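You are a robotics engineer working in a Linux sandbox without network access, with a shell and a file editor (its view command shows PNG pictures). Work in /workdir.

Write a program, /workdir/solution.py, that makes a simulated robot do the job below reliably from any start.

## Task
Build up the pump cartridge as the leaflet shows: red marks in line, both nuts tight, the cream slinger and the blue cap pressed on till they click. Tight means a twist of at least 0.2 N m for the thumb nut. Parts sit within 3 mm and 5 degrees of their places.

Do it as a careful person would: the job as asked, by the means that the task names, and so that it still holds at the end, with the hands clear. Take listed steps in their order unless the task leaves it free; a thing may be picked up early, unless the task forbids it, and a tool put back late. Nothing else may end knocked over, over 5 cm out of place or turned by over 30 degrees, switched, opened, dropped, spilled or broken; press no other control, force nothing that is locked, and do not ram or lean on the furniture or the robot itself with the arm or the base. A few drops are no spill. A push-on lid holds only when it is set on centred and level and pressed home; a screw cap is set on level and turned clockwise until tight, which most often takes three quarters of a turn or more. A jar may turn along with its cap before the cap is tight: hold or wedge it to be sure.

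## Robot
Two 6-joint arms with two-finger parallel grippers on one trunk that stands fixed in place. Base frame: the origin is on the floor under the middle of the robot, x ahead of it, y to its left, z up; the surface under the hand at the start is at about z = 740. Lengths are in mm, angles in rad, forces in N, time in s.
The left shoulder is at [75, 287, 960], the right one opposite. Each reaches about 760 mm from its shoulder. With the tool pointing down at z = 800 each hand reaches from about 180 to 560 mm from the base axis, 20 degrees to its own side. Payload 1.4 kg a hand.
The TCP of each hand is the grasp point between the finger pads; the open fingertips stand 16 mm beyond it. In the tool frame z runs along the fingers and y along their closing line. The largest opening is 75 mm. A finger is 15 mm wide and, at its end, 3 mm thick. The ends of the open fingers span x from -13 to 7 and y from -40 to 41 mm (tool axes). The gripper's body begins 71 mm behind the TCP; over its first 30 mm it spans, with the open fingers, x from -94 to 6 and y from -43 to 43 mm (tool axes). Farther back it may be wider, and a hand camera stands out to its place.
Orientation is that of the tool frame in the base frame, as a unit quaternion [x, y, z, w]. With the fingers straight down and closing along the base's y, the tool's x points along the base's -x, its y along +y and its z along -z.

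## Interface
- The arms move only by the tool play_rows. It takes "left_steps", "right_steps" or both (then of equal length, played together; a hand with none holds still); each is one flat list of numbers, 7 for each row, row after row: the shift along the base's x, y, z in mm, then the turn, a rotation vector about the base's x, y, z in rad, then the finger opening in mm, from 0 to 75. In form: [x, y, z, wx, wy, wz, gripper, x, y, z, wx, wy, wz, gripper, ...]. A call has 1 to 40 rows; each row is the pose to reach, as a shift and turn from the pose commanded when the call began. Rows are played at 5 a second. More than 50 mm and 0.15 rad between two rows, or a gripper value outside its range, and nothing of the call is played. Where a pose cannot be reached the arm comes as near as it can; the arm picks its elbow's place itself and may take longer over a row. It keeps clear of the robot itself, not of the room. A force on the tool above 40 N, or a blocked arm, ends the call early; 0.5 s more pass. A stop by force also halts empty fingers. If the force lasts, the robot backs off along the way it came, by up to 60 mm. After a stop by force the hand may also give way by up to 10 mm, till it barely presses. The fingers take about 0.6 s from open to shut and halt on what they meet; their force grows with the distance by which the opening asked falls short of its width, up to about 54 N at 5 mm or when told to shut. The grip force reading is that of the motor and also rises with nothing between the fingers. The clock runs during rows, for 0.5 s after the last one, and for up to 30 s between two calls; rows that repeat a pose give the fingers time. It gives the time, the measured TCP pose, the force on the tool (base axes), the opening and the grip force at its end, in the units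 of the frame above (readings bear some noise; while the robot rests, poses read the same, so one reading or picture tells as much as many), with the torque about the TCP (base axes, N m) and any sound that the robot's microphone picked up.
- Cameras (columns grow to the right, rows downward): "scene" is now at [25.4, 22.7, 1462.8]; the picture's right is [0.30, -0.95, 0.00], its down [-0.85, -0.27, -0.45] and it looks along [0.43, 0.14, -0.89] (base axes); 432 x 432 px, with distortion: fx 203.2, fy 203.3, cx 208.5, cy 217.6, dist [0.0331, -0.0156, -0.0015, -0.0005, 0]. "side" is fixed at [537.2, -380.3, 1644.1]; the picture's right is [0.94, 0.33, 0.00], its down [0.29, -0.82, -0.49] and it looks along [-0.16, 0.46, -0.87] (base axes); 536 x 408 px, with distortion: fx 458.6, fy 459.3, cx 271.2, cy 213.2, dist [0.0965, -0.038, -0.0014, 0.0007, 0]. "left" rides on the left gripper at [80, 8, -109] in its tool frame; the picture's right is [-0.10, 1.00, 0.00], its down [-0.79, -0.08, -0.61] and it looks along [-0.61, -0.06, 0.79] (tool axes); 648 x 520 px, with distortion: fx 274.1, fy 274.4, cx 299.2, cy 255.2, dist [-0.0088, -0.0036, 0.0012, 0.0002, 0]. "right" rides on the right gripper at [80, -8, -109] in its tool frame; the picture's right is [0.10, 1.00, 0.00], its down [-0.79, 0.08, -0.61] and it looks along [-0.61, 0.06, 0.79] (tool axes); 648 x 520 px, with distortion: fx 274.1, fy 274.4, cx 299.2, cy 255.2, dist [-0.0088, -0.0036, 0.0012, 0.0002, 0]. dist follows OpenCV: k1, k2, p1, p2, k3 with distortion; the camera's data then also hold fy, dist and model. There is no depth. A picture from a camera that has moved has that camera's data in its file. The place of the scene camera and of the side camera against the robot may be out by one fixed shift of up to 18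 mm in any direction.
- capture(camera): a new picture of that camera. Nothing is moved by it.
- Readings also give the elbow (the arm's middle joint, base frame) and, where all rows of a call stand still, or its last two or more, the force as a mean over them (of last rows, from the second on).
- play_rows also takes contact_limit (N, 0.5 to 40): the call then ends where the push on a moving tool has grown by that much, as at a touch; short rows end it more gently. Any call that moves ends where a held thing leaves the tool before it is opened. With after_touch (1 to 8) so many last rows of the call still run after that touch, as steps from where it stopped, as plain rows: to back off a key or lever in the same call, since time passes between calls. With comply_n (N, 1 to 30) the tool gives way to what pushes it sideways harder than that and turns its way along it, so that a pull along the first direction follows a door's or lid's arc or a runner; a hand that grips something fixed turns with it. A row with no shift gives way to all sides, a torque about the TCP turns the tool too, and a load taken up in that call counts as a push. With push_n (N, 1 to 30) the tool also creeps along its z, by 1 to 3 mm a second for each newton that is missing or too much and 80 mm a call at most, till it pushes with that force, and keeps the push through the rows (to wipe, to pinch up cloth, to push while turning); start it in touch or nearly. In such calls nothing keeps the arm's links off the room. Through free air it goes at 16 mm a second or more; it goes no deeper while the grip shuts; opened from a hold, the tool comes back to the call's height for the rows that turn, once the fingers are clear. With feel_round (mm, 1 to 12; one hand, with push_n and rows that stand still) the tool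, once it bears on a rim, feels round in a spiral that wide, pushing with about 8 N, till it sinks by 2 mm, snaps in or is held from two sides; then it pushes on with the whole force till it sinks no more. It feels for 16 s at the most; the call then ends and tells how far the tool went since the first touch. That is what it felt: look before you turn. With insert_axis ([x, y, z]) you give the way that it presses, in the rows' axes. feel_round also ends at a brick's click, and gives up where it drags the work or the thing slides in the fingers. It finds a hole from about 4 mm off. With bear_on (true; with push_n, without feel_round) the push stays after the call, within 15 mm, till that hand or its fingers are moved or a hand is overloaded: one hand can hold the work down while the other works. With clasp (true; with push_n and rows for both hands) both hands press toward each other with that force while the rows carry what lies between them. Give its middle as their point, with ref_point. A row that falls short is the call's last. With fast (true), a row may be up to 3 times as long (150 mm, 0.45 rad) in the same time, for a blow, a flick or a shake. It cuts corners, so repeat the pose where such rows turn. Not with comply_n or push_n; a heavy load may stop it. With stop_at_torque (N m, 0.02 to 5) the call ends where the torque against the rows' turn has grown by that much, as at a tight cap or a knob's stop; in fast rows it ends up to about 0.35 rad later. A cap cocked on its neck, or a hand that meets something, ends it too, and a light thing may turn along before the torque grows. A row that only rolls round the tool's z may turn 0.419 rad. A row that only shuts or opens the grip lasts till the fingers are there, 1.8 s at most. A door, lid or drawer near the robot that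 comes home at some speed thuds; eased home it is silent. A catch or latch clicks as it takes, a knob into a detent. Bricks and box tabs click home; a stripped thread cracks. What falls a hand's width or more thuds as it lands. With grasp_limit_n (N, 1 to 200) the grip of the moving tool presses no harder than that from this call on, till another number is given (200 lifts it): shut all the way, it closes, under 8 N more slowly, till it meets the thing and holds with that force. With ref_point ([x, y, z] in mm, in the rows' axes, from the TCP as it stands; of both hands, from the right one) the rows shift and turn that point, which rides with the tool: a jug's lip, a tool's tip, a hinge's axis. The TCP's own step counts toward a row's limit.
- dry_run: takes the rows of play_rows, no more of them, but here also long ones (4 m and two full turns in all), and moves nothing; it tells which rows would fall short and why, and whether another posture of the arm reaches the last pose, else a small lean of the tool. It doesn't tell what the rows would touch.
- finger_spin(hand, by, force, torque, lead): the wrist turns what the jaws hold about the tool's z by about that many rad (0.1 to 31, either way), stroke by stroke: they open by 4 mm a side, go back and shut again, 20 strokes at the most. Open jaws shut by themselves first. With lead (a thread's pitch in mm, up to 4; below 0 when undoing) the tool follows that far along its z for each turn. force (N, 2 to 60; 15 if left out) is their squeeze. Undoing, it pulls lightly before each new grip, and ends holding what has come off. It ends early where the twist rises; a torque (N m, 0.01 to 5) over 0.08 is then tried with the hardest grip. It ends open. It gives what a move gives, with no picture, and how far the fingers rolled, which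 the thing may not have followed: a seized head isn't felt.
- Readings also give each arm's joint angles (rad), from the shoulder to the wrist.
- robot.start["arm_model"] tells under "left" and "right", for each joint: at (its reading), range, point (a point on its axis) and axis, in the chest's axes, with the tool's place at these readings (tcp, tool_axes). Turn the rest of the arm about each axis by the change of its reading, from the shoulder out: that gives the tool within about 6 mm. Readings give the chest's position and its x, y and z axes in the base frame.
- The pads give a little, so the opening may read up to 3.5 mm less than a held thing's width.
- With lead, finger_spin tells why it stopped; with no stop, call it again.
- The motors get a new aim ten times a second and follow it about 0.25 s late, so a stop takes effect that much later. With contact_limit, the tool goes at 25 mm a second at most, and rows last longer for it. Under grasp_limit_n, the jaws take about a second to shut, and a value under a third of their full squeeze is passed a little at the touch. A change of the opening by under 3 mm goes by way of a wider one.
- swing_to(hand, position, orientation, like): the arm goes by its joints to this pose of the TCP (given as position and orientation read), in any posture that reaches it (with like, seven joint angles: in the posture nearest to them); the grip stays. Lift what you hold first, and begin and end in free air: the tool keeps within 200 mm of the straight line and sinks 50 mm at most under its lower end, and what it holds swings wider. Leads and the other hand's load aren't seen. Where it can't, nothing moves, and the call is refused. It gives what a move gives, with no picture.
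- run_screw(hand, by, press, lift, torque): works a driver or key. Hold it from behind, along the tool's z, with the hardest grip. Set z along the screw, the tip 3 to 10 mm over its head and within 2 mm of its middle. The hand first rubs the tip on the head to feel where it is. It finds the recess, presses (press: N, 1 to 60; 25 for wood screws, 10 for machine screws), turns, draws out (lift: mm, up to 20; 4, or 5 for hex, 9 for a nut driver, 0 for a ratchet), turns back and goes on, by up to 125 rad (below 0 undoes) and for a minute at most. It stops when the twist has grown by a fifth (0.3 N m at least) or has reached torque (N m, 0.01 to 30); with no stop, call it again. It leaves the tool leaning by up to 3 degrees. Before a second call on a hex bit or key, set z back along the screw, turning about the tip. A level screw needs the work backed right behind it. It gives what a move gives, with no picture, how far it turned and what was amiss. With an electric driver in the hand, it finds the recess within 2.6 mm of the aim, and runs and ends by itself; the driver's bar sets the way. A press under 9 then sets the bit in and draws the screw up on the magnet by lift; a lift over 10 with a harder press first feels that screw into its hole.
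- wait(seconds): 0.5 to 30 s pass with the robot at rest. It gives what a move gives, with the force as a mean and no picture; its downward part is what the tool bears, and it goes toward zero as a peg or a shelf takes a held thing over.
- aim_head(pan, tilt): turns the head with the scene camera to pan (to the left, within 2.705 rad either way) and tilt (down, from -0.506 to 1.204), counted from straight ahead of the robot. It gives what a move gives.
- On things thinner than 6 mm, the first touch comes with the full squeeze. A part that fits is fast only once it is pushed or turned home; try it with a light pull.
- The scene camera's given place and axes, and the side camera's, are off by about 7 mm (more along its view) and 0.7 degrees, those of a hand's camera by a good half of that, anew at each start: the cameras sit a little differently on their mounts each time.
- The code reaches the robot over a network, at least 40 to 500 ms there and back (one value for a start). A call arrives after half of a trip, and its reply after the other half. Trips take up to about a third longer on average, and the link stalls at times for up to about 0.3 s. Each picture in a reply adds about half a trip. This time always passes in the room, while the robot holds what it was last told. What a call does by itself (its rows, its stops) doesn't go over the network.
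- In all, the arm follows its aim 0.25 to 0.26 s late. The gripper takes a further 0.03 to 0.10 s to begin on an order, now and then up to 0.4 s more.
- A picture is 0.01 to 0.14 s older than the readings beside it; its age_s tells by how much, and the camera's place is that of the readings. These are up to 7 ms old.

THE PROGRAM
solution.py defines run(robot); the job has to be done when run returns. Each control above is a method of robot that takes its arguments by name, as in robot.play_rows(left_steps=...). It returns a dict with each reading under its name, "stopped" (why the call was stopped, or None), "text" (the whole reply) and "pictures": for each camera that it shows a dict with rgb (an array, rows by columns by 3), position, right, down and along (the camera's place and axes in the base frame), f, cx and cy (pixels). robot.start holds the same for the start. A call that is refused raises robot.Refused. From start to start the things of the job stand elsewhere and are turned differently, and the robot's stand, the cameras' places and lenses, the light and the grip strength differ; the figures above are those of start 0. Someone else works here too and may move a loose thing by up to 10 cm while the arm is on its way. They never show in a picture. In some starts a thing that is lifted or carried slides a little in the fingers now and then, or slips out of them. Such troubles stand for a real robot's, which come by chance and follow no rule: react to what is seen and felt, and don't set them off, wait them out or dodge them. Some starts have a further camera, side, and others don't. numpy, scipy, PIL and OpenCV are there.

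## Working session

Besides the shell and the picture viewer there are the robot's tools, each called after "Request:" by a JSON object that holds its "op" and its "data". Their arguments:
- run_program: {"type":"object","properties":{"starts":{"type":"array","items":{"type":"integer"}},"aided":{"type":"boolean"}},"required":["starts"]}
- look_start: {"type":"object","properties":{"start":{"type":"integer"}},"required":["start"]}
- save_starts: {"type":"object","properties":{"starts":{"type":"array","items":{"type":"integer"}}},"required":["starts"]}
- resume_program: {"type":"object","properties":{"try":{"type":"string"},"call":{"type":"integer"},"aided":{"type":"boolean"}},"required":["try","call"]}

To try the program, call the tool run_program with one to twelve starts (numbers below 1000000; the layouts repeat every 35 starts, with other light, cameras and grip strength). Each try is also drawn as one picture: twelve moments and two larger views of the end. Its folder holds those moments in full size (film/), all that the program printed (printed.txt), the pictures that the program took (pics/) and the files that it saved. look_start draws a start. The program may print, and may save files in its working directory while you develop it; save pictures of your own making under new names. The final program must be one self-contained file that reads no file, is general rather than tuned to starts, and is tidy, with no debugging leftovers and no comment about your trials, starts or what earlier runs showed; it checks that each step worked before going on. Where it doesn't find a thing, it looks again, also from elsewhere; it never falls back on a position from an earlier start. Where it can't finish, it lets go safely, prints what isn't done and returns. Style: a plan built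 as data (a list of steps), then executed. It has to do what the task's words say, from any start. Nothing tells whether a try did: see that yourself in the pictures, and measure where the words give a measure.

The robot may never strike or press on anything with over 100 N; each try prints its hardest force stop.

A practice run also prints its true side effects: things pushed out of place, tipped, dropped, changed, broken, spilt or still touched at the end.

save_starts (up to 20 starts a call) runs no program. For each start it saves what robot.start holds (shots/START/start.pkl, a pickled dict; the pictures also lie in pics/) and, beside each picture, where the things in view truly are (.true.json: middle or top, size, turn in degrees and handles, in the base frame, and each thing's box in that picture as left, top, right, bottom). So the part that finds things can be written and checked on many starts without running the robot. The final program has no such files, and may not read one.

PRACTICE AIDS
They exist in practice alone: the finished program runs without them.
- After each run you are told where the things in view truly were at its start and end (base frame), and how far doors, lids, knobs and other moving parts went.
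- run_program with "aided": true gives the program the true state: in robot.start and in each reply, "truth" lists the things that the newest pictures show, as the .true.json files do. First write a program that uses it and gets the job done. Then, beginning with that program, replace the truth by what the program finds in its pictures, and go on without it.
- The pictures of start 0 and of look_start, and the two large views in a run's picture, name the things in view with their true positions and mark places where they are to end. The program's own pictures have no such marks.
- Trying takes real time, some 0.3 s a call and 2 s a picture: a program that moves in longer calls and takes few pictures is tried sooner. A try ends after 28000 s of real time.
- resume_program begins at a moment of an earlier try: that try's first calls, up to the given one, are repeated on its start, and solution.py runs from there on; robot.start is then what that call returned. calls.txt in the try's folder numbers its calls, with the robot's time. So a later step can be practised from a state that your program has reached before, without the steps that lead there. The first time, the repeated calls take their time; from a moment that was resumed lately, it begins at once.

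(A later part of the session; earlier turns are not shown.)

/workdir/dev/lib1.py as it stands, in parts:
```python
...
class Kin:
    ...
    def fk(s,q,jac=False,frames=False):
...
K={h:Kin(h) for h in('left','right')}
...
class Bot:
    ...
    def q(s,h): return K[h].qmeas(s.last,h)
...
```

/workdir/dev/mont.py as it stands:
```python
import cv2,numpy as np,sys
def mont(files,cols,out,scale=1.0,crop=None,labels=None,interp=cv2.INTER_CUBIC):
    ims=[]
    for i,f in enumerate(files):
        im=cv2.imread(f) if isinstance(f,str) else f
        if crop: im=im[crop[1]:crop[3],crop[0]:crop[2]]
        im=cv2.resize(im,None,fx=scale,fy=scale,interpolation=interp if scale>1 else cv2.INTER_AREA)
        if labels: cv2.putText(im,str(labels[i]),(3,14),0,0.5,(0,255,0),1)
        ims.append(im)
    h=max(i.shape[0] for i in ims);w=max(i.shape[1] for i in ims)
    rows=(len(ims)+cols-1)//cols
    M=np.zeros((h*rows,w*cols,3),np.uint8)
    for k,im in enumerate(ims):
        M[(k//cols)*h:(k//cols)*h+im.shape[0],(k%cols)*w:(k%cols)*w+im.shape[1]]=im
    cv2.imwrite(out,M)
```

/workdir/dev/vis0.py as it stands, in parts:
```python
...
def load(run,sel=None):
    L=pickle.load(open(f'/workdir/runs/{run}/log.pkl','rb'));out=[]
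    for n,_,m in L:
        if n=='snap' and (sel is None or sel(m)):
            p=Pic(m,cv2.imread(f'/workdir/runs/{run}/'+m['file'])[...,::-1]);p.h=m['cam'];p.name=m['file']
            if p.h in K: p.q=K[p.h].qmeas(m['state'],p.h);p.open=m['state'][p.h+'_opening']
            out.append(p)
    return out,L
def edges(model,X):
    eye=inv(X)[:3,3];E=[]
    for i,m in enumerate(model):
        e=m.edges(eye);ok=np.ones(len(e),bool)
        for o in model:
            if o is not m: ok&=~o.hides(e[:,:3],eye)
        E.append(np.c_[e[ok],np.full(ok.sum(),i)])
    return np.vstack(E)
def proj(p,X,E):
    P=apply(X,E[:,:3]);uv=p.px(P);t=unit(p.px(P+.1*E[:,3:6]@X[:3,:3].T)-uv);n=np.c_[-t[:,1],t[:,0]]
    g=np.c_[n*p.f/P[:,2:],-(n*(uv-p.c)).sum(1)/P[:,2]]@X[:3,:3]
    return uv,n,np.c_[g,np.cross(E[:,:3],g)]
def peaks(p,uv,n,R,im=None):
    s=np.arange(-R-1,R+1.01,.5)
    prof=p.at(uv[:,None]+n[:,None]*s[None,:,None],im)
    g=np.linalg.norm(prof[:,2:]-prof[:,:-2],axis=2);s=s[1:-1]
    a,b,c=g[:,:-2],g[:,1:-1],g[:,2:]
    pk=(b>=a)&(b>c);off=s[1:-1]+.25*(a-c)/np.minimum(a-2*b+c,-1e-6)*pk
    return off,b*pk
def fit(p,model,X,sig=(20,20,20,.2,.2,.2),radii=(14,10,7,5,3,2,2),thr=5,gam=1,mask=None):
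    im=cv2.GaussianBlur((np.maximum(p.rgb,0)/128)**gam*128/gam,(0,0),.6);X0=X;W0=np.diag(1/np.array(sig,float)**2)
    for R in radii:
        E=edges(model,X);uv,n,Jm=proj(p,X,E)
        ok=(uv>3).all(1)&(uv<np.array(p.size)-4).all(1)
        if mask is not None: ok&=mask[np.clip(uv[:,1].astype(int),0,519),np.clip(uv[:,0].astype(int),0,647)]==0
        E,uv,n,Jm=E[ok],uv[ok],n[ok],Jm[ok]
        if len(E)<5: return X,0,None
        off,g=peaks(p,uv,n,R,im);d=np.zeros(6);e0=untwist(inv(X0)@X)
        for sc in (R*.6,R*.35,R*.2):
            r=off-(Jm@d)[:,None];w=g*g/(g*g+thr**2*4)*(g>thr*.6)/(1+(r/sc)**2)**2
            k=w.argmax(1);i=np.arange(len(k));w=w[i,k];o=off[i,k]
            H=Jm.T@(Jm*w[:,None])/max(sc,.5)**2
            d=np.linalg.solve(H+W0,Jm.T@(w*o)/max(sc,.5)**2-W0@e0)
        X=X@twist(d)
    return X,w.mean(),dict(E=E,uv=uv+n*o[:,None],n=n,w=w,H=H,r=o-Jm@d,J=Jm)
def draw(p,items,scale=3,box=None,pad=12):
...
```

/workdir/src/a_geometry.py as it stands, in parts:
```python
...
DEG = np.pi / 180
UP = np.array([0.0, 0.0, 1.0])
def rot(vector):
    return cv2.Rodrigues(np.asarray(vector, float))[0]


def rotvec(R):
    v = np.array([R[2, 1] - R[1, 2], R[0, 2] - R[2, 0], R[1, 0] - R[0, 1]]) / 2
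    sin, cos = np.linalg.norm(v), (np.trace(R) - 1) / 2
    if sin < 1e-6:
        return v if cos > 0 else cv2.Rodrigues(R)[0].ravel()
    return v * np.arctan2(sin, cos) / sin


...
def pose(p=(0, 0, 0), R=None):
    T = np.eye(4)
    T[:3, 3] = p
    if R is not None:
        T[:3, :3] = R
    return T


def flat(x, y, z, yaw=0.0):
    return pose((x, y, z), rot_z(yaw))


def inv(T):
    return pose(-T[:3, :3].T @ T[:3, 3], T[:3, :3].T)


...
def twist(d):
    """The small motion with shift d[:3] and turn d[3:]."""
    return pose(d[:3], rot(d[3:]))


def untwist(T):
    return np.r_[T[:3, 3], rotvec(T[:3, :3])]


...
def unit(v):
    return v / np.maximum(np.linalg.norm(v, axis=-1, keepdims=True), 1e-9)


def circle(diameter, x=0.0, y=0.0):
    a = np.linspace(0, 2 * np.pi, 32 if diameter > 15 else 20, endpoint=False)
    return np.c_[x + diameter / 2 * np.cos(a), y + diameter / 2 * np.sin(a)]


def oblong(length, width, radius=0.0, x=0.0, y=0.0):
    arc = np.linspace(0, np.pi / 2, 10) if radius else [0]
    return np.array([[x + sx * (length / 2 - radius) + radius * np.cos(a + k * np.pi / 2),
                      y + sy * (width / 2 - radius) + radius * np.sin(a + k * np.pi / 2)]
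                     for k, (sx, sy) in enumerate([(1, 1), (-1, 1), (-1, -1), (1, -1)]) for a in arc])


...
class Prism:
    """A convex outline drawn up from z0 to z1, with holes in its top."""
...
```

View /workdir/v/a.png

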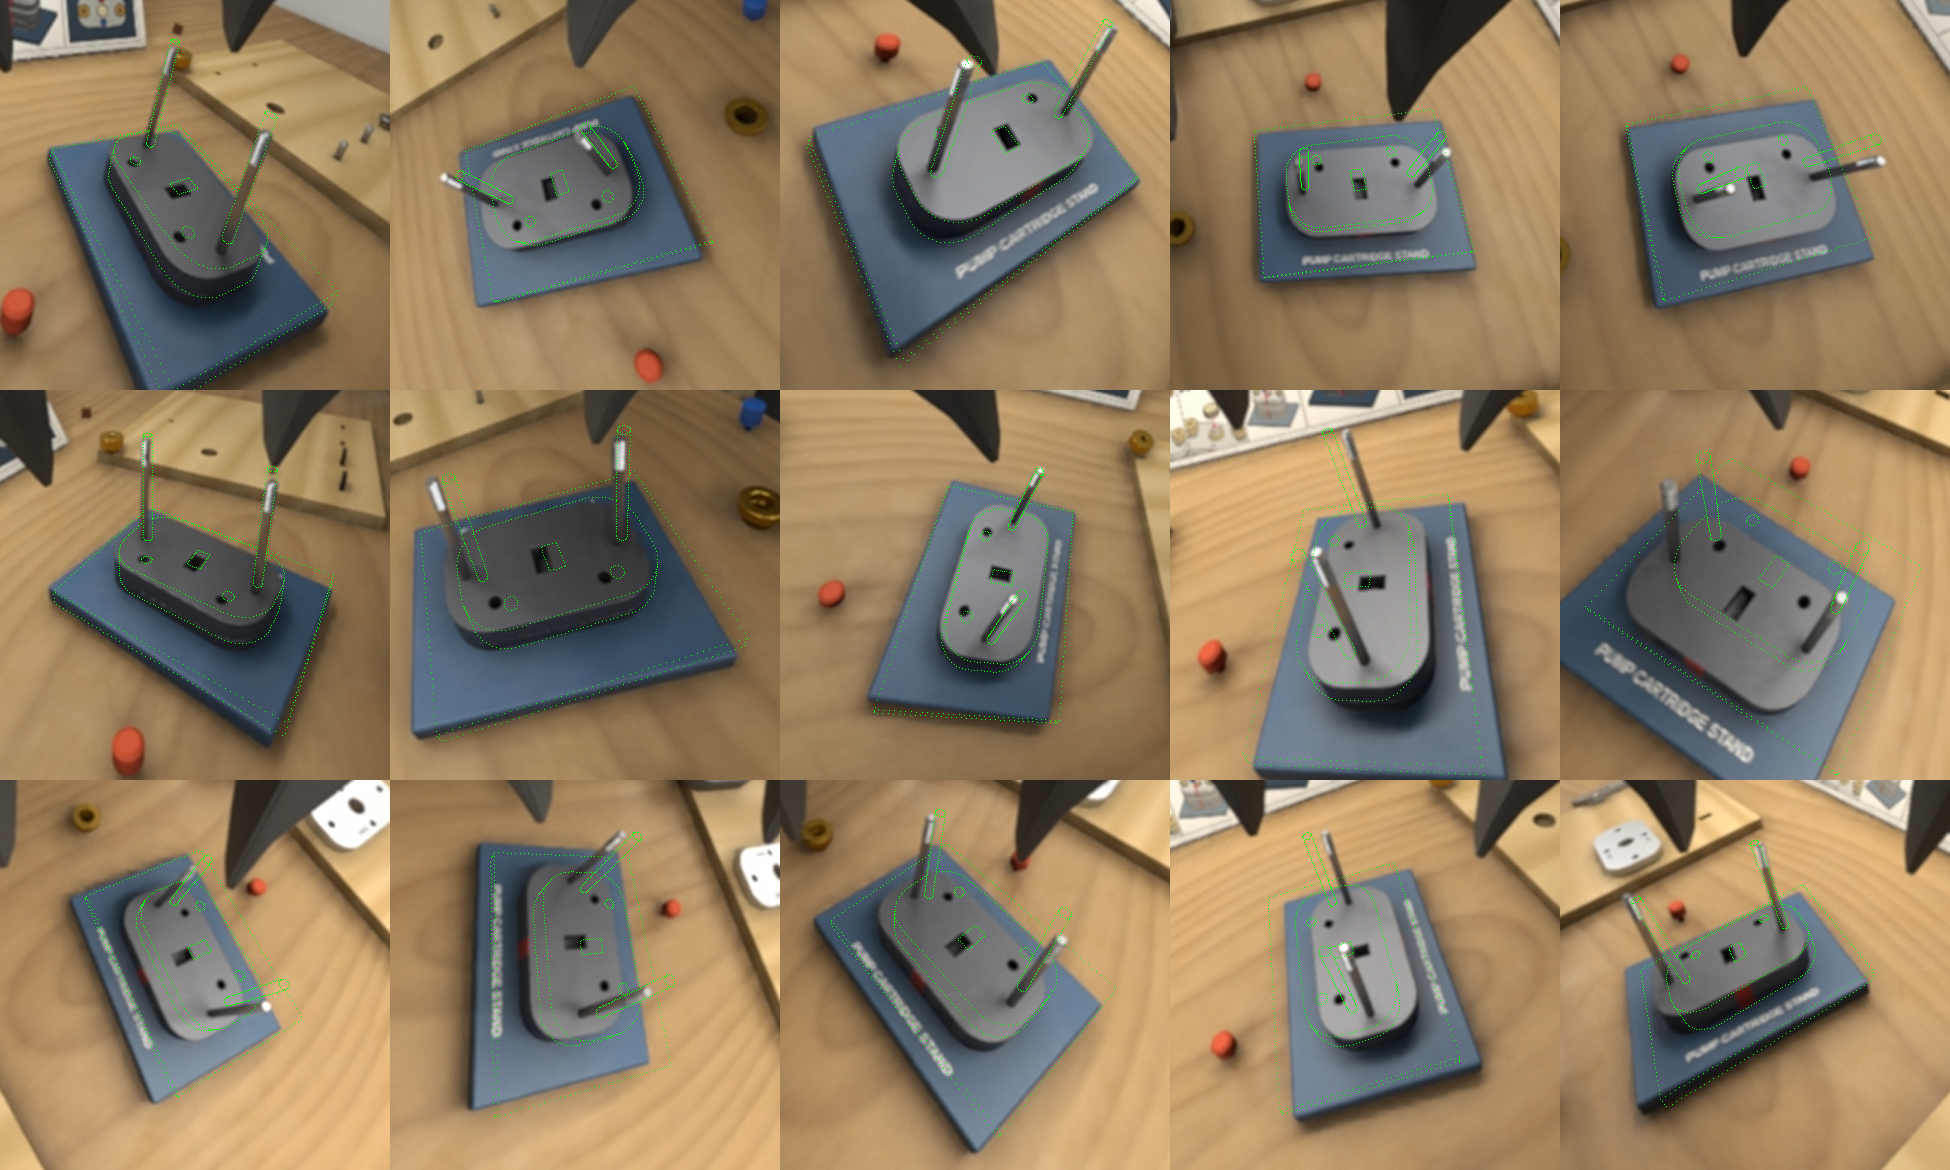

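```bash
cd /workdir; cat >> dev/vis0.py <<'E'
from scipy.spatial import cKDTree
def coarse(p,model,X,R=36,step=2,mask=None):
    im=cv2.GaussianBlur(p.rgb,(0,0),1.5);gx=cv2.Sobel(im,-1,1,0)/8;gy=cv2.Sobel(im,-1,0,1)/8
    xx,yy,xy=(gx*gx).sum(2),(gy*gy).sum(2),(gx*gy).sum(2);m=xx+yy+16;A=(xx-yy)/m;B=2*xy/m
    if mask is not None: A[mask>0]=0;B[mask>0]=0
    uv,n,_=proj(p,X,edges(model,X));a=n[:,0]**2-n[:,1]**2;b=2*n[:,0]*n[:,1]
    s=np.arange(-R,R+1,step);D=np.stack(np.meshgrid(s,s),-1).reshape(-1,2)
    u=np.clip(np.round(uv[None]+D[:,None]).astype(int),0,np.array(p.size)-1)
    sc=(A[u[...,1],u[...,0]]*a+B[u[...,1],u[...,0]]*b).mean(1);d=D[sc.argmax()]
    c=uv.mean(0);r0=unit(np.r_[(c-p.c)/p.f,1]);r1=unit(np.r_[(c+d-p.c)/p.f,1])
    return pose(R=rot(np.cross(r0,r1)))@X
def shapefit(P,Xs,make,th,iters=4,gam=1,sig=(20,20,20,.2,.2,.2),prior=3.):
    th=np.array(th,float);n=len(th)
    for it in range(iters):
        m0=make(th);ms=[make(th+.05*np.eye(n)[i]) for i in range(n)];H=np.eye(n)/np.array(prior)**2;g=np.zeros(n);sc=[];rr=[]
        for k,p in enumerate(P):
            Xs[k],s,o=fit(p,m0,Xs[k],sig,radii=(4,3,2,2),gam=gam,mask=getattr(p,'mask',None));sc.append(s)
            if o is None: continue
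            def res(m):
                E=edges(m,Xs[k]);uv,nn,_=proj(p,Xs[k],E)
                d,i=cKDTree(np.c_[uv,E[:,6:]*100,nn*5]).query(np.c_[o['uv'],o['E'][:,6:]*100,o['n']*5])
                return ((o['uv']-uv[i])*nn[i]).sum(1),d
            r,d=res(m0);A=np.array([(r-res(m)[0])/.05 for m in ms]).T;w=o['w']*(d<5)*(np.abs(A).max(1)<5)
            Jm=o['J'];Hp=np.linalg.inv(Jm.T@(Jm*w[:,None])+np.diag(1/np.array(sig)**2)*.25);C=A.T@(Jm*w[:,None])
            H+=A.T@(A*w[:,None])-C@Hp@C.T;g+=A.T@(w*r)-C@Hp@(Jm.T@(w*r));rr.append(np.median(np.abs(r[w>.2])))
        th=th+np.linalg.solve(H,g)*1.2
    print(th.round(2),'sd',(np.sqrt(np.diag(np.linalg.inv(H)))).round(2),np.mean(sc).round(3),np.min(sc).round(3),np.mean(rr).round(3))
    return th
E
cat > dev/t1.py <<'E'
import sys;sys.path.insert(0,'dev')
from vis0 import *
from mont import *
def stand(t):
    return [Prism(oblong(t[13],t[14]),0,t[0],step=3),Prism(oblong(104,t[15],t[2]),t[0],t[1],[circle(t[3],t[4],t[5]),circle(t[3],-t[4],t[5]),oblong(t[6],t[7])],step=2)]+[Prism(circle(t[8],x*t[9]),t[1],t[10],step=2) for x in(-1,1)]+[Prism(circle(t[11],x*t[9]),t[10],t[12],step=2) for x in(-1,1)]
th0=[10,30,22,7,28,18,9,15,5,39,92,6,107.5,150,110,60]
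for run,W in (('007_start0',flat(396,71,740,-15*DEG)),('007_start26',flat(341,77,740,7*DEG))):
    P,L=load(run,lambda m:m['tag']=='stand');m=stand(th0)
    Xs=[fit(p,m,coarse(p,m,inv(p.T)@W),radii=(8,6,4,3,2))[0] for p in P]
    th=shapefit(P,Xs,stand,th0,gam=1,iters=4)
    th=shapefit(P,Xs,stand,th,gam=2.2,iters=2)
    pickle.dump((Xs,th,W),open(f'dev/{run}.fit','wb'))
mont([draw(p,[(stand(th),X)],2.5,200) for p,X in list(zip(P,Xs))[::8]],4,'v/a.png')
E
time python3 dev/t1.py
```

```text
[ 10.69  30.53  21.43   5.8   27.64  17.19   8.54  14.49   5.04  39.95  90.96   5.57 106.33 149.26 109.32  59.85] sd [0.09 0.1  0.08 0.07 0.05 0.05 0.09 0.1  0.03 0.04 0.18 0.05 0.18 0.11 0.08 0.05] 0.363 0.272 0.16
[ 11.53  31.29  21.14   6.89  27.62  17.13   9.23  15.34   5.49  40.43  91.31   5.62 106.53 149.34 109.25  59.82] sd [0.15 0.15 0.1  0.06 0.05 0.05 0.08 0.1  0.03 0.04 0.22 0.05 0.21 0.12 0.1  0.06] 0.347 0.221 0.146
[ 10.86  30.92  21.16   6.47  27.66  17.18   8.8   14.84   5.29  39.93  91.18   5.7  106.63 149.5  109.8   59.87] sd [0.1  0.11 0.08 0.06 0.04 0.05 0.08 0.1  0.03 0.04 0.17 0.04 0.18 0.1  0.08 0.05] 0.403 0.272 0.148
[ 11.38  31.31  20.96   7.17  27.67  17.16   9.32  15.46   5.6   40.44  90.78   5.68 106.26 149.47 109.81  59.87] sd [0.19 0.19 0.1  0.06 0.05 0.05 0.08 0.1  0.03 0.04 0.24 0.05 0.24 0.12 0.1  0.06] 0.329 0.175 0.129
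real	1m6.437s
user	1m5.133s
sys	0m1.014s
```

View /workdir/v/a.png

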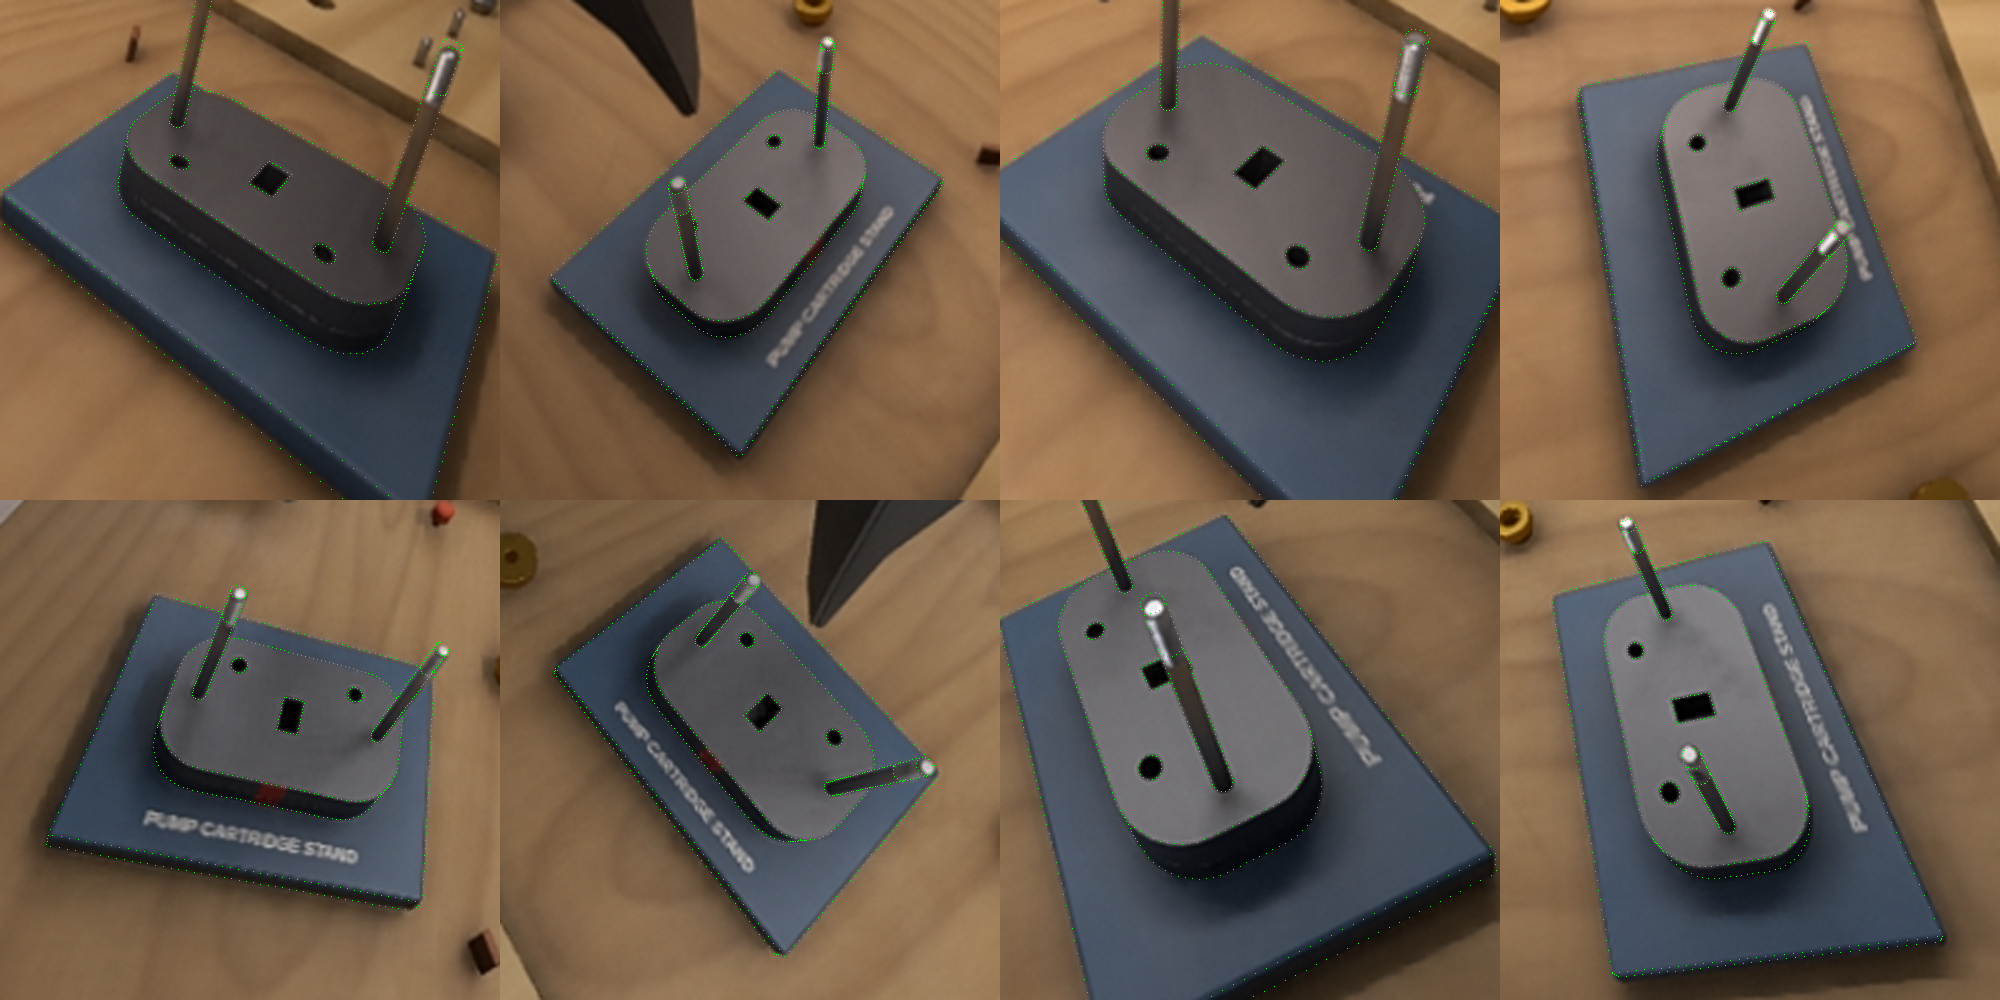

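```bash
cd /workdir; python3 - <<'E'
import re
s=open('dev/vis0.py').read()
s=s.replace("    return off,b*pk\n","    return off,b*pk/(np.maximum(prof[:,2:-2].mean(2),.3)*2.2/128)**.545\n")
s=s.replace("thr=5,gam=1","thr=5,gam=2.2").replace("iters=4,gam=1","iters=4,gam=2.2")
open('dev/vis0.py','w').write(s)
E
cat > dev/t2.py <<'E'
import sys;sys.path.insert(0,'dev')
from vis0 import *
def stand(t):
    return [Prism(oblong(t[13],t[14]),0,t[0],step=3),Prism(oblong(104,t[15],t[2]),t[0],t[1],[circle(t[3],t[4],t[5]),circle(t[3],-t[4],t[5]),oblong(t[6],t[7])],step=2)]+[Prism(circle(t[8],x*t[9]),t[1],t[10],step=2) for x in(-1,1)]+[Prism(circle(t[11],x*t[9]),t[10],t[12],step=2) for x in(-1,1)]
for run in ('007_start0','007_start26'):
    P,L=load(run,lambda m:m['tag']=='stand');Xs,th,W=pickle.load(open(f'dev/{run}.fit','rb'))
    d=32-th[1];th[[0,1,10,12]]+=d;Xs=[X@pose((0,0,-d)) for X in Xs]
    pr=np.full(16,3.);pr[1]=1e-3
    th=shapefit(P,Xs,stand,th,iters=3,prior=pr)
    mv=[m for n,_,m in L if n=='play_rows']
    pickle.dump(([dict(h=p.h,q=p.q,T=p.T,X=X,st=p.d['state']) for p,X in zip(P,Xs)],W),open(f'dev/{run}.obs','wb'))
E
python3 dev/t2.py
cat > dev/t3.py <<'E'
import sys;sys.path.insert(0,'dev')
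from vis0 import *
np.set_printoptions(formatter={'float':lambda x:f'{x:6.2f}'})
for run in ('007_start0',):
    O,W=pickle.load(open(f'dev/{run}.obs','rb'))
    for h in K:
        M=np.mean([inv(K[h].fk(o['q']))@o['T'] for o in O if o['h']==h],0)
        for o in [o for o in O if o['h']==h][:14]:
            T=K[h].fk(o['q']);C=W@inv(o['X']);Tt=C@inv(M)
            print(h[0],o['q'],(inv(T)@o['T'])[:3,3],Tt[:3,3]-T[:3,3],rotvec(Tt[:3,:3]@T[:3,:3].T)/DEG)
E
python3 dev/t3.py
```

```text
[ 12.13  32.    20.98   7.01  27.65  17.1    9.33  15.42   5.59  40.67  91.55   5.7  106.72 149.41 109.3   59.87] sd [0.05 0.   0.08 0.06 0.04 0.04 0.07 0.09 0.02 0.03 0.12 0.05 0.11 0.08 0.07 0.05] 0.445 0.35 0.135
[ 12.01  32.    20.98   7.21  27.66  17.1    9.37  15.4    5.65  40.66  90.43   5.66 106.09 149.25 109.61  59.85] sd [0.05 0.   0.08 0.05 0.04 0.04 0.06 0.09 0.02 0.03 0.11 0.05 0.11 0.09 0.07 0.05] 0.474 0.288 0.134
l [  0.24   0.14   2.07   0.48   1.16  -0.28] [ 81.53   8.14 -109.85] [ -1.77  -1.72   0.95] [ -1.58   1.40   2.89]
l [  0.63   0.60   1.27   1.14   1.61   1.29] [ 79.94   9.08 -109.01] [  6.83   2.45  -2.70] [  0.38   0.86   3.82]
l [  0.41   0.27   1.86   0.62   1.36  -0.83] [ 81.53   7.49 -109.29] [ -4.01  -1.28  -0.99] [ -1.27   1.32   2.80]
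l [  0.53   0.02   1.99   0.91   1.52  -1.83] [ 80.50   6.28 -108.97] [ -5.83   3.76  -2.37] [ -1.13   1.40   3.32]
l [  0.82   0.11   1.86   0.75   1.78  -1.16] [ 81.03   6.77 -109.20] [ -4.11   1.97  -4.82] [ -1.42   1.47   2.49]
l [  0.99   0.67   1.28   1.41   1.75  -0.79] [ 80.81   6.77 -108.60] [ -2.79   2.13  -2.56] [ -0.89   0.18   3.76]
l [  0.83   0.49   1.46   0.95   1.85  -0.86] [ 81.09   6.92 -109.22] [ -5.32  -0.44  -5.78] [ -0.83   0.39   2.93]
l [  0.67   0.51   1.24   1.26   1.65   1.58] [ 79.22   8.86 -109.05] [  6.07   1.72  -2.72] [  0.40   0.96   3.56]
l [  0.64   0.18   2.06   0.40   1.70   1.30] [ 80.11   9.25 -109.25] [  3.22   2.31  -1.71] [ -0.82   0.93   2.79]
l [  0.44   0.59   1.36   1.25   1.51   0.58] [ 80.63   8.96 -108.59] [  6.01  -0.84  -0.23] [ -0.01   0.88   3.48]
l [  0.69  -0.01   2.18   0.66   1.52  -1.41] [ 80.95   6.59 -109.12] [ -5.92   4.02  -2.60] [ -0.97   1.61   3.01]
l [  0.67   0.25   1.94   0.66   1.80   1.48] [ 79.94   9.26 -109.26] [  3.73   3.06  -1.90] [ -0.68   0.48   3.13]
l [  0.47   0.35   1.57   1.25   1.41   1.77] [ 79.38   8.68 -108.82] [  7.07   7.97   0.91] [ -0.79   1.95   3.29]
l [  0.71   0.07   2.15   0.48   1.78   0.44] [ 81.10   8.59 -109.29] [  1.15  -0.23  -2.98] [ -1.34   0.26   3.15]
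r [  0.79   0.71   1.04   1.16   1.52   0.81] [ 80.10  -7.90 -110.78] [ -1.26  11.51  -4.05] [ -1.09  -3.30   0.97]
r [  0.74   0.75   0.89   1.26   1.34   0.78] [ 79.72  -7.44 -110.52] [ -1.05  14.58  -5.08] [ -1.26  -3.23   0.91]
r [  0.82   0.44   1.63   0.65   1.71   1.09] [ 79.72  -7.45 -110.76] [ -1.56  10.13  -0.62] [ -1.05  -3.44   0.47]
r [  0.87   0.40   1.39   0.89   1.69  -0.69] [ 79.72  -8.43 -110.59] [ -2.80   9.67  -2.37] [  0.88  -3.66   0.60]
r [  0.93   0.76   1.05   1.03   1.68   0.18] [ 79.59  -8.08 -110.60] [ -2.70  10.90  -5.18] [  0.16  -3.77   0.96]
r [  1.02   0.76   1.02   1.23   1.66  -0.50] [ 80.07  -7.85 -110.66] [ -4.37  10.73  -6.49] [  0.91  -3.59   1.22]
r [  0.88   1.13   0.38   1.39   1.64  -0.78] [ 79.46  -8.75 -111.34] [  0.02  16.54   3.03] [  2.67  -4.91   0.98]
r [  0.92   0.40   1.71   0.53   1.85   1.36] [ 79.74  -7.33 -110.95] [ -2.87  10.79  -2.13] [ -0.62  -4.13   0.02]
r [  1.02   0.38   1.83   0.46   2.00  -0.02] [ 79.57  -8.46 -110.60] [ -3.39   9.35  -1.95] [  0.75  -4.09   0.45]
r [  0.64   0.43   1.51   0.87   1.29  -0.99] [ 79.60  -8.10 -110.56] [ -1.55   9.09  -5.13] [  0.34  -3.78   0.94]
r [  0.99   0.47   1.45   1.10   1.75  -1.34] [ 80.43  -8.26 -110.85] [ -3.08   9.52  -3.74] [  1.12  -2.96   1.27]
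r [  0.97   0.24   1.76   0.77   1.68  -1.36] [ 79.93  -8.52 -110.64] [ -5.03  10.87  -0.70] [  0.98  -3.24   1.13]
r [  0.74   0.68   1.15   1.17   1.53   1.28] [ 80.31  -7.55 -110.88] [ -2.17  11.32  -5.48] [ -1.31  -3.53   1.29]
r [  0.70   0.45   1.38   0.81   1.18   0.54] [ 79.61  -7.50 -110.71] [ -5.59  12.25  -5.98] [ -0.28  -4.68   0.23]
```

```bash
cd /workdir; cat > dev/t3.py <<'E'
import sys;sys.path.insert(0,'dev')
from vis0 import *
np.set_printoptions(formatter={'float':lambda x:f'{x:6.2f}'})
def MOUNT(s):
    z=unit(np.array([-.6094,-s*.0597,.7906]));x=unit(np.cross(z,UP));return pose([80,s*7.8,-109],np.c_[x,np.cross(z,x),z])
def grav(h,q):
    T,A,P,F=K[h].fk(q,frames=True)
    ms=[(1,1.47,(P[1]+P[2])/2),(2,.98,(P[2]+P[3])/2),(3,.47,(P[3]*.2+P[4]*.8)),(4,.4,P[4]+T[:3,2]*35),(5,.7,P[4]+T[:3,2]*85+T[:3,0]*10)]
    return np.array([sum(A[j]@np.cross((c-P[j])/1000,[0,0,-9.81*m]) for k,m,c in ms if k>=j) for j in range(6)])
G={'stand':np.array([.4,.4,.005]),'mount':np.array([3,3,3,.01,.01,.01]),'off':np.full(6,.05),'base':np.array([10,10,10,.03,.03,.03]),'flex':np.full(6,.01),'gain':np.full(6,.02),'lash':np.full(6,.005),'glash':np.full(6,.005),'link':np.tile([2,2,2,.01,.01,.01],5),'ecc':np.full(12,.01),'ecc2':np.full(12,.005)}
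def model(o,p):
    h=o['h'];k=K[h];q0=o['q'];q=q0+p.get('off',0)+p.get('flex',0)*o['tau']+p.get('gain',0)*(q0-[.7,.5,1.5,.9,1.57,0])+p.get('lash',0)*o['dir']+p.get('glash',0)*np.tanh(o['tau']/.05)
    if 'ecc' in p: q=q+p['ecc'][:6]*np.sin(q0)+p['ecc'][6:]*np.cos(q0)
    if 'ecc2' in p: q=q+p['ecc2'][:6]*np.sin(2*q0)+p['ecc2'][6:]*np.cos(2*q0)
    T=np.eye(4)
    if 'base' in p: T=pose(k.pt[0])@twist(p['base'])@pose(-k.pt[0])
    for i in range(6):
        if i and 'link' in p: T=T@pose(k.pt[i])@twist(p['link'][6*i-6:6*i])@pose(-k.pt[i])
        R=rot(k.ax[i]*q[i]);T=T@pose(k.pt[i]-R@k.pt[i],R)
    return T@k.T0@MOUNT(k.s)@twist(p['mount'])
def solve(O,W,names,show=False):
    sg=np.concatenate([G[n] for n in names])
    def un(x):
        x=x*sg;p={};i=0
        for n in names: p[n]=x[i:i+len(G[n])];i+=len(G[n])
        return p
    def res(x):
        p=un(x);S=W@flat(*p['stand'][:2],0,p['stand'][2])@pose((0,0,32))
        return np.array([untwist(inv(S)@model(o,p)@o['X']@pose((0,0,32))) for o in O])
    s=np.array([.3,.3,.3,.002,.002,.002])
    r=lib1.least_squares(lambda x:np.r_[(res(x)/s).ravel(),x],np.zeros(len(sg)),max_nfev=6,loss='soft_l1',f_scale=2)
    e=res(r.x)*[1,1,1,57.3,57.3,57.3];print(names[2:],np.median(np.abs(e),0)*1.48,round(r.cost))
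    if show:
        for n,v in un(r.x).items(): print('    ',n,v*np.where(G[n]<.1,57.3,1))
    return e
if __name__=='__main__':
  for run in ('007_start0','007_start26'):
    OO,W=pickle.load(open(f'dev/{run}.obs','rb'))
    for h in K:
        O=[o for o in OO if o['h']==h]
        for i,o in enumerate(O): o['tau']=grav(h,o['q']);o['dir']=np.tanh((o['q']-O[max(i-1,0)]['q'])/.02)
        print(run,h)
        b=['stand','mount','off']
        for n in ([],['flex'],['flex','base'],['flex','base','gain'],['flex','base','lash'],['flex','base','glash'],['flex','base','link']): solve(O,W,b+n)
        solve(O,W,b+['flex','base','gain','lash','glash'],True)
E
time python3 dev/t3.py
```

```text
007_start0 left
['off'] [  1.13   1.52   0.96   0.55   0.62   0.22] 711
['off', 'flex'] [  1.47   2.22   0.86   0.62   0.71   0.23] 837
['off', 'flex', 'base'] [  1.05   1.69   0.85   0.54   0.67   0.19] 749
['off', 'flex', 'base', 'gain'] [  1.01   1.81   0.86   0.55   0.69   0.18] 764
['off', 'flex', 'base', 'lash'] [  1.06   1.78   0.89   0.54   0.69   0.20] 761
['off', 'flex', 'base', 'glash'] [  1.10   1.72   0.84   0.53   0.66   0.19] 754
['off', 'flex', 'base', 'link'] [  1.49   2.02   0.78   0.64   0.75   0.23] 859
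['off', 'flex', 'base', 'gain', 'lash', 'glash'] [  1.07   1.91   0.88   0.55   0.70   0.19] 777
     stand [  0.00   0.00  -0.02]
     mount [ -0.48   0.60   0.57  -0.16   0.02  -0.06]
     off [ -0.80   0.05   0.00   0.21  -0.87   2.44]
     flex [ -0.00   0.02   0.02   0.01   0.00  -0.00]
     base [ -0.63  -1.15   0.06  -0.06   0.06   0.29]
     gain [  0.04  -0.01  -0.01   0.04   0.05  -0.06]
     lash [  0.01  -0.00  -0.00   0.01   0.00  -0.00]
     glash [ -0.00   0.00   0.00   0.01  -0.00  -0.00]
007_start0 right
['off'] [  0.91   0.72   1.42   1.08   2.20   0.29] 1527
['off', 'flex'] [  1.18   0.79   1.75   1.14   2.52   0.32] 1711
['off', 'flex', 'base'] [  1.08   3.14   1.42   1.10   1.77   0.36] 1657
['off', 'flex', 'base', 'gain'] [  1.11   3.20   1.85   1.17   1.88   0.40] 1712
['off', 'flex', 'base', 'lash'] [  1.00   2.97   1.42   1.13   1.79   0.35] 1643
['off', 'flex', 'base', 'glash'] [  1.09   3.07   1.41   1.11   1.77   0.36] 1654
['off', 'flex', 'base', 'link'] [  0.94   2.32   1.64   1.13   1.56   0.31] 1501
['off', 'flex', 'base', 'gain', 'lash', 'glash'] [  1.10   2.95   1.70   1.15   1.89   0.38] 1686
     stand [  0.00  -0.00   0.00]
     mount [  0.09   0.11   0.35  -0.09  -0.04  -0.06]
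     off [  0.82   0.28  -0.35  -1.35   1.31  -0.42]
     flex [  0.00   0.01  -0.07  -0.03   0.01   0.00]
     base [ -0.49   1.65  -2.48  -0.44  -0.18   0.30]
     gain [  0.05  -0.08   0.10  -0.03  -0.02   0.03]
     lash [ -0.01   0.00  -0.01  -0.00   0.01   0.00]
     glash [  0.00   0.00  -0.00  -0.01   0.01   0.00]
007_start26 left
['off'] [  0.73   1.24   0.92   0.41   0.37   0.28] 512
['off', 'flex'] [  0.49   1.00   1.05   0.41   0.34   0.27] 542
['off', 'flex', 'base'] [  1.06   2.11   1.33   0.40   0.36   0.29] 778
['off', 'flex', 'base', 'gain'] [  1.00   2.27   2.51   0.39   0.42   0.26] 895
['off', 'flex', 'base', 'lash'] [  1.02   2.21   1.39   0.39   0.37   0.28] 772
['off', 'flex', 'base', 'glash'] [  1.05   2.11   1.34   0.40   0.37   0.29] 777
['off', 'flex', 'base', 'link'] [  1.09   2.18   1.31   0.42   0.36   0.29] 772
['off', 'flex', 'base', 'gain', 'lash', 'glash'] [  1.02   2.21   2.47   0.38   0.41   0.25] 891
     stand [ -0.00  -0.00   0.00]
     mount [  0.25   0.24   0.37  -0.08   0.03   0.02]
     off [ -0.29   0.27   0.08  -0.27  -0.61  -0.33]
     flex [  0.00   0.04   0.03   0.00  -0.00   0.00]
     base [  0.94   0.42  -1.21  -0.00   0.16   0.10]
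     gain [ -0.00  -0.03   0.03  -0.01   0.03  -0.02]
     lash [ -0.01  -0.01   0.00   0.00   0.01  -0.00]
     glash [ -0.00   0.00   0.00   0.00  -0.00   0.00]
007_start26 right
['off'] [  0.68   1.41   1.58   0.40   0.61   0.61] 779
['off', 'flex'] [  0.90   1.27   1.34   0.42   0.55   0.16] 600
['off', 'flex', 'base'] [  2.33   1.51   1.19   0.40   0.39   0.26] 765
['off', 'flex', 'base', 'gain'] [  2.57   1.19   1.35   0.36   0.49   0.21] 756
['off', 'flex', 'base', 'lash'] [  1.82   1.25   1.44   0.36   0.35   0.23] 674
['off', 'flex', 'base', 'glash'] [  2.76   1.48   1.27   0.42   0.43   0.25] 804
['off', 'flex', 'base', 'link'] [  0.62   1.61   1.34   0.39   0.40   0.16] 595
['off', 'flex', 'base', 'gain', 'lash', 'glash'] [  2.17   0.86   1.38   0.37   0.44   0.22] 678
     stand [  0.00   0.00  -0.00]
     mount [  1.15  -0.18  -0.47   0.04   0.18  -0.02]
     off [  0.71  -0.33  -0.01  -0.49   1.22  -0.86]
     flex [  0.00   0.03   0.01   0.03   0.02   0.00]
     base [ -1.61  -1.38  -0.28  -0.28  -0.50   0.26]
     gain [  0.06   0.08   0.12  -0.14  -0.12   0.04]
     lash [ -0.02   0.00   0.02  -0.03   0.01   0.01]
     glash [ -0.00  -0.00  -0.00   0.01   0.02   0.00]
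real	0m34.837s
user	0m37.884s
sys	0m0.071s
```

```bash
cd /workdir; python3 - <<'E'
s=open('dev/t3.py').read()
a=s.index("    r=lib1.least");b=s.index("    e=res(r.x)")
s=s[:a]+'''    x=np.zeros(len(sg));I=np.eye(len(sg))
    for it in range(2):
        r0=(res(x)/s).ravel();Jm=np.array([((res(x+1e-3*e)/s).ravel()-r0)/1e-3 for e in I]).T;w=np.ones(len(r0))
        for k in range(10):
            d=-np.linalg.solve(Jm.T@(Jm*w[:,None])+I,Jm.T@(w*r0)+x);w=1/(1+((r0+Jm@d)/2.5)**2)
        x=x+d
    class r: pass
    r.x=x;r.cost=(6.25*np.log(1/w).sum()+x@x+np.linalg.slogdet(Jm.T@(Jm*w[:,None])+I)[1])
'''+s[b:]
s=s.replace("['flex','base','link'])","['flex','base','link'],['flex','base','ecc'])")
open('dev/t3.py','w').write(s)
E
time python3 dev/t3.py
```

```text
007_start0 left
['off'] [  0.57   0.63   1.16   0.44   0.49   0.18] 819
['off', 'flex'] [  0.51   0.48   1.03   0.44   0.51   0.17] 817
['off', 'flex', 'base'] [  0.41   0.45   0.86   0.35   0.37   0.19] 762
['off', 'flex', 'base', 'gain'] [  0.32   0.47   0.82   0.32   0.30   0.13] 751
['off', 'flex', 'base', 'lash'] [  0.45   0.34   0.58   0.36   0.36   0.11] 740
['off', 'flex', 'base', 'glash'] [  0.41   0.45   0.85   0.35   0.37   0.18] 774
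['off', 'flex', 'base', 'link'] [  0.37   0.43   0.72   0.32   0.26   0.16] 759
['off', 'flex', 'base', 'ecc'] [  0.34   0.33   0.84   0.29   0.29   0.14] 750
['off', 'flex', 'base', 'gain', 'lash', 'glash'] [  0.30   0.28   0.52   0.36   0.35   0.11] 743
     stand [ -0.00  -0.00   0.01]
     mount [ -2.08   3.87  -1.05  -0.34   0.26   0.26]
     off [ -0.43  -1.30  -1.90   1.29  -1.15   3.11]
     flex [  0.00   0.17   0.28  -0.44   0.00  -0.02]
     base [  2.48   0.56  -8.73   0.27  -0.66   0.16]
     gain [  0.11  -0.18   0.60   0.11   0.20  -0.02]
     lash [ -0.10   0.10   0.07   0.02   0.01  -0.00]
     glash [  0.00  -0.01  -0.02   0.06   0.03  -0.11]
007_start0 right
['off'] [  1.14   0.54   1.53   0.37   0.29   0.19] 960
['off', 'flex'] [  1.15   0.53   1.22   0.33   0.23   0.20] 935
['off', 'flex', 'base'] [  0.47   0.59   0.93   0.28   0.30   0.16] 859
['off', 'flex', 'base', 'gain'] [  0.56   0.53   1.18   0.35   0.29   0.17] 879
['off', 'flex', 'base', 'lash'] [  0.36   0.36   1.26   0.25   0.30   0.12] 818
['off', 'flex', 'base', 'glash'] [  0.41   0.45   0.98   0.25   0.31   0.17] 851
['off', 'flex', 'base', 'link'] [  0.46   0.50   0.86   0.24   0.28   0.16] 851
['off', 'flex', 'base', 'ecc'] [  0.55   0.64   1.08   0.34   0.28   0.16] 880
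['off', 'flex', 'base', 'gain', 'lash', 'glash'] [  0.46   0.45   0.83   0.30   0.30   0.11] 826
     stand [  0.01  -0.00   0.04]
     mount [  2.09  -2.14   0.11  -0.63  -0.27  -0.44]
     off [  0.55  -4.06   1.97  -3.29   1.58  -0.56]
     flex [  0.00   0.40  -0.17   0.29   0.31   0.06]
     base [ -6.66   2.37  -0.94  -0.67  -0.55   0.20]
     gain [  0.60  -2.96   0.19   0.83   0.29   0.03]
     lash [ -0.12   0.04  -0.04  -0.06   0.01  -0.04]
     glash [  0.00  -0.04   0.02   0.05  -0.05   0.26]
007_start26 left
['off'] [  0.64   1.01   0.84   0.39   0.34   0.27] 853
['off', 'flex'] [  0.34   0.64   0.86   0.34   0.36   0.27] 793
['off', 'flex', 'base'] [  0.52   0.56   0.76   0.27   0.35   0.20] 733
['off', 'flex', 'base', 'gain'] [  0.38   0.57   0.68   0.23   0.32   0.14] 729
['off', 'flex', 'base', 'lash'] [  0.29   0.40   0.82   0.28   0.32   0.16] 694
['off', 'flex', 'base', 'glash'] [  0.50   0.51   0.70   0.26   0.34   0.17] 732
['off', 'flex', 'base', 'link'] [  0.33   0.58   0.81   0.28   0.30   0.12] 727
['off', 'flex', 'base', 'ecc'] [  0.51   0.60   0.66   0.25   0.32   0.15] 719
['off', 'flex', 'base', 'gain', 'lash', 'glash'] [  0.38   0.40   0.79   0.26   0.31   0.13] 706
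     stand [ -0.00  -0.00   0.00]
     mount [  1.02  -1.12   3.20  -0.32   0.13   0.04]
     off [ -0.53   0.33   0.94   0.33  -1.51  -0.63]
     flex [  0.00  -0.03  -0.16   0.45   0.78  -0.08]
     base [  2.03   0.44  -0.30   0.65  -0.26   0.19]
     gain [ -0.29   0.47   0.22   0.17   0.13   0.00]
     lash [ -0.12  -0.04  -0.00   0.00  -0.04  -0.01]
     glash [  0.00   0.00   0.01   0.07  -0.00  -0.32]
007_start26 right
['off'] [  0.70   0.94   1.39   0.37   0.44   0.17] 817
['off', 'flex'] [  0.68   0.73   1.28   0.35   0.40   0.17] 813
['off', 'flex', 'base'] [  0.63   0.79   1.26   0.32   0.41   0.13] 796
['off', 'flex', 'base', 'gain'] [  0.58   0.74   0.63   0.28   0.36   0.12] 738
['off', 'flex', 'base', 'lash'] [  0.39   0.37   1.12   0.29   0.42   0.10] 748
['off', 'flex', 'base', 'glash'] [  0.57   0.82   1.26   0.38   0.30   0.16] 788
['off', 'flex', 'base', 'link'] [  0.37   0.50   0.84   0.31   0.30   0.11] 715
['off', 'flex', 'base', 'ecc'] [  0.58   0.71   0.65   0.28   0.39   0.13] 755
['off', 'flex', 'base', 'gain', 'lash', 'glash'] [  0.49   0.25   0.60   0.29   0.40   0.11] 706
     stand [  0.01   0.00   0.00]
     mount [  2.71   2.23  -4.15   0.06   0.06  -0.28]
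     off [  0.42  -2.20   0.94  -2.22   0.90  -1.01]
     flex [  0.00   0.43  -0.19   0.98   0.67   0.04]
     base [ -3.51  -2.75   3.49   0.09  -0.87   0.15]
     gain [ -0.05  -2.08   1.25   2.00   0.17   0.05]
     lash [ -0.10  -0.03  -0.04  -0.07  -0.00   0.04]
     glash [  0.00  -0.02   0.01  -0.03  -0.05   0.26]
real	0m14.790s
user	0m15.531s
sys	0m0.088s
```

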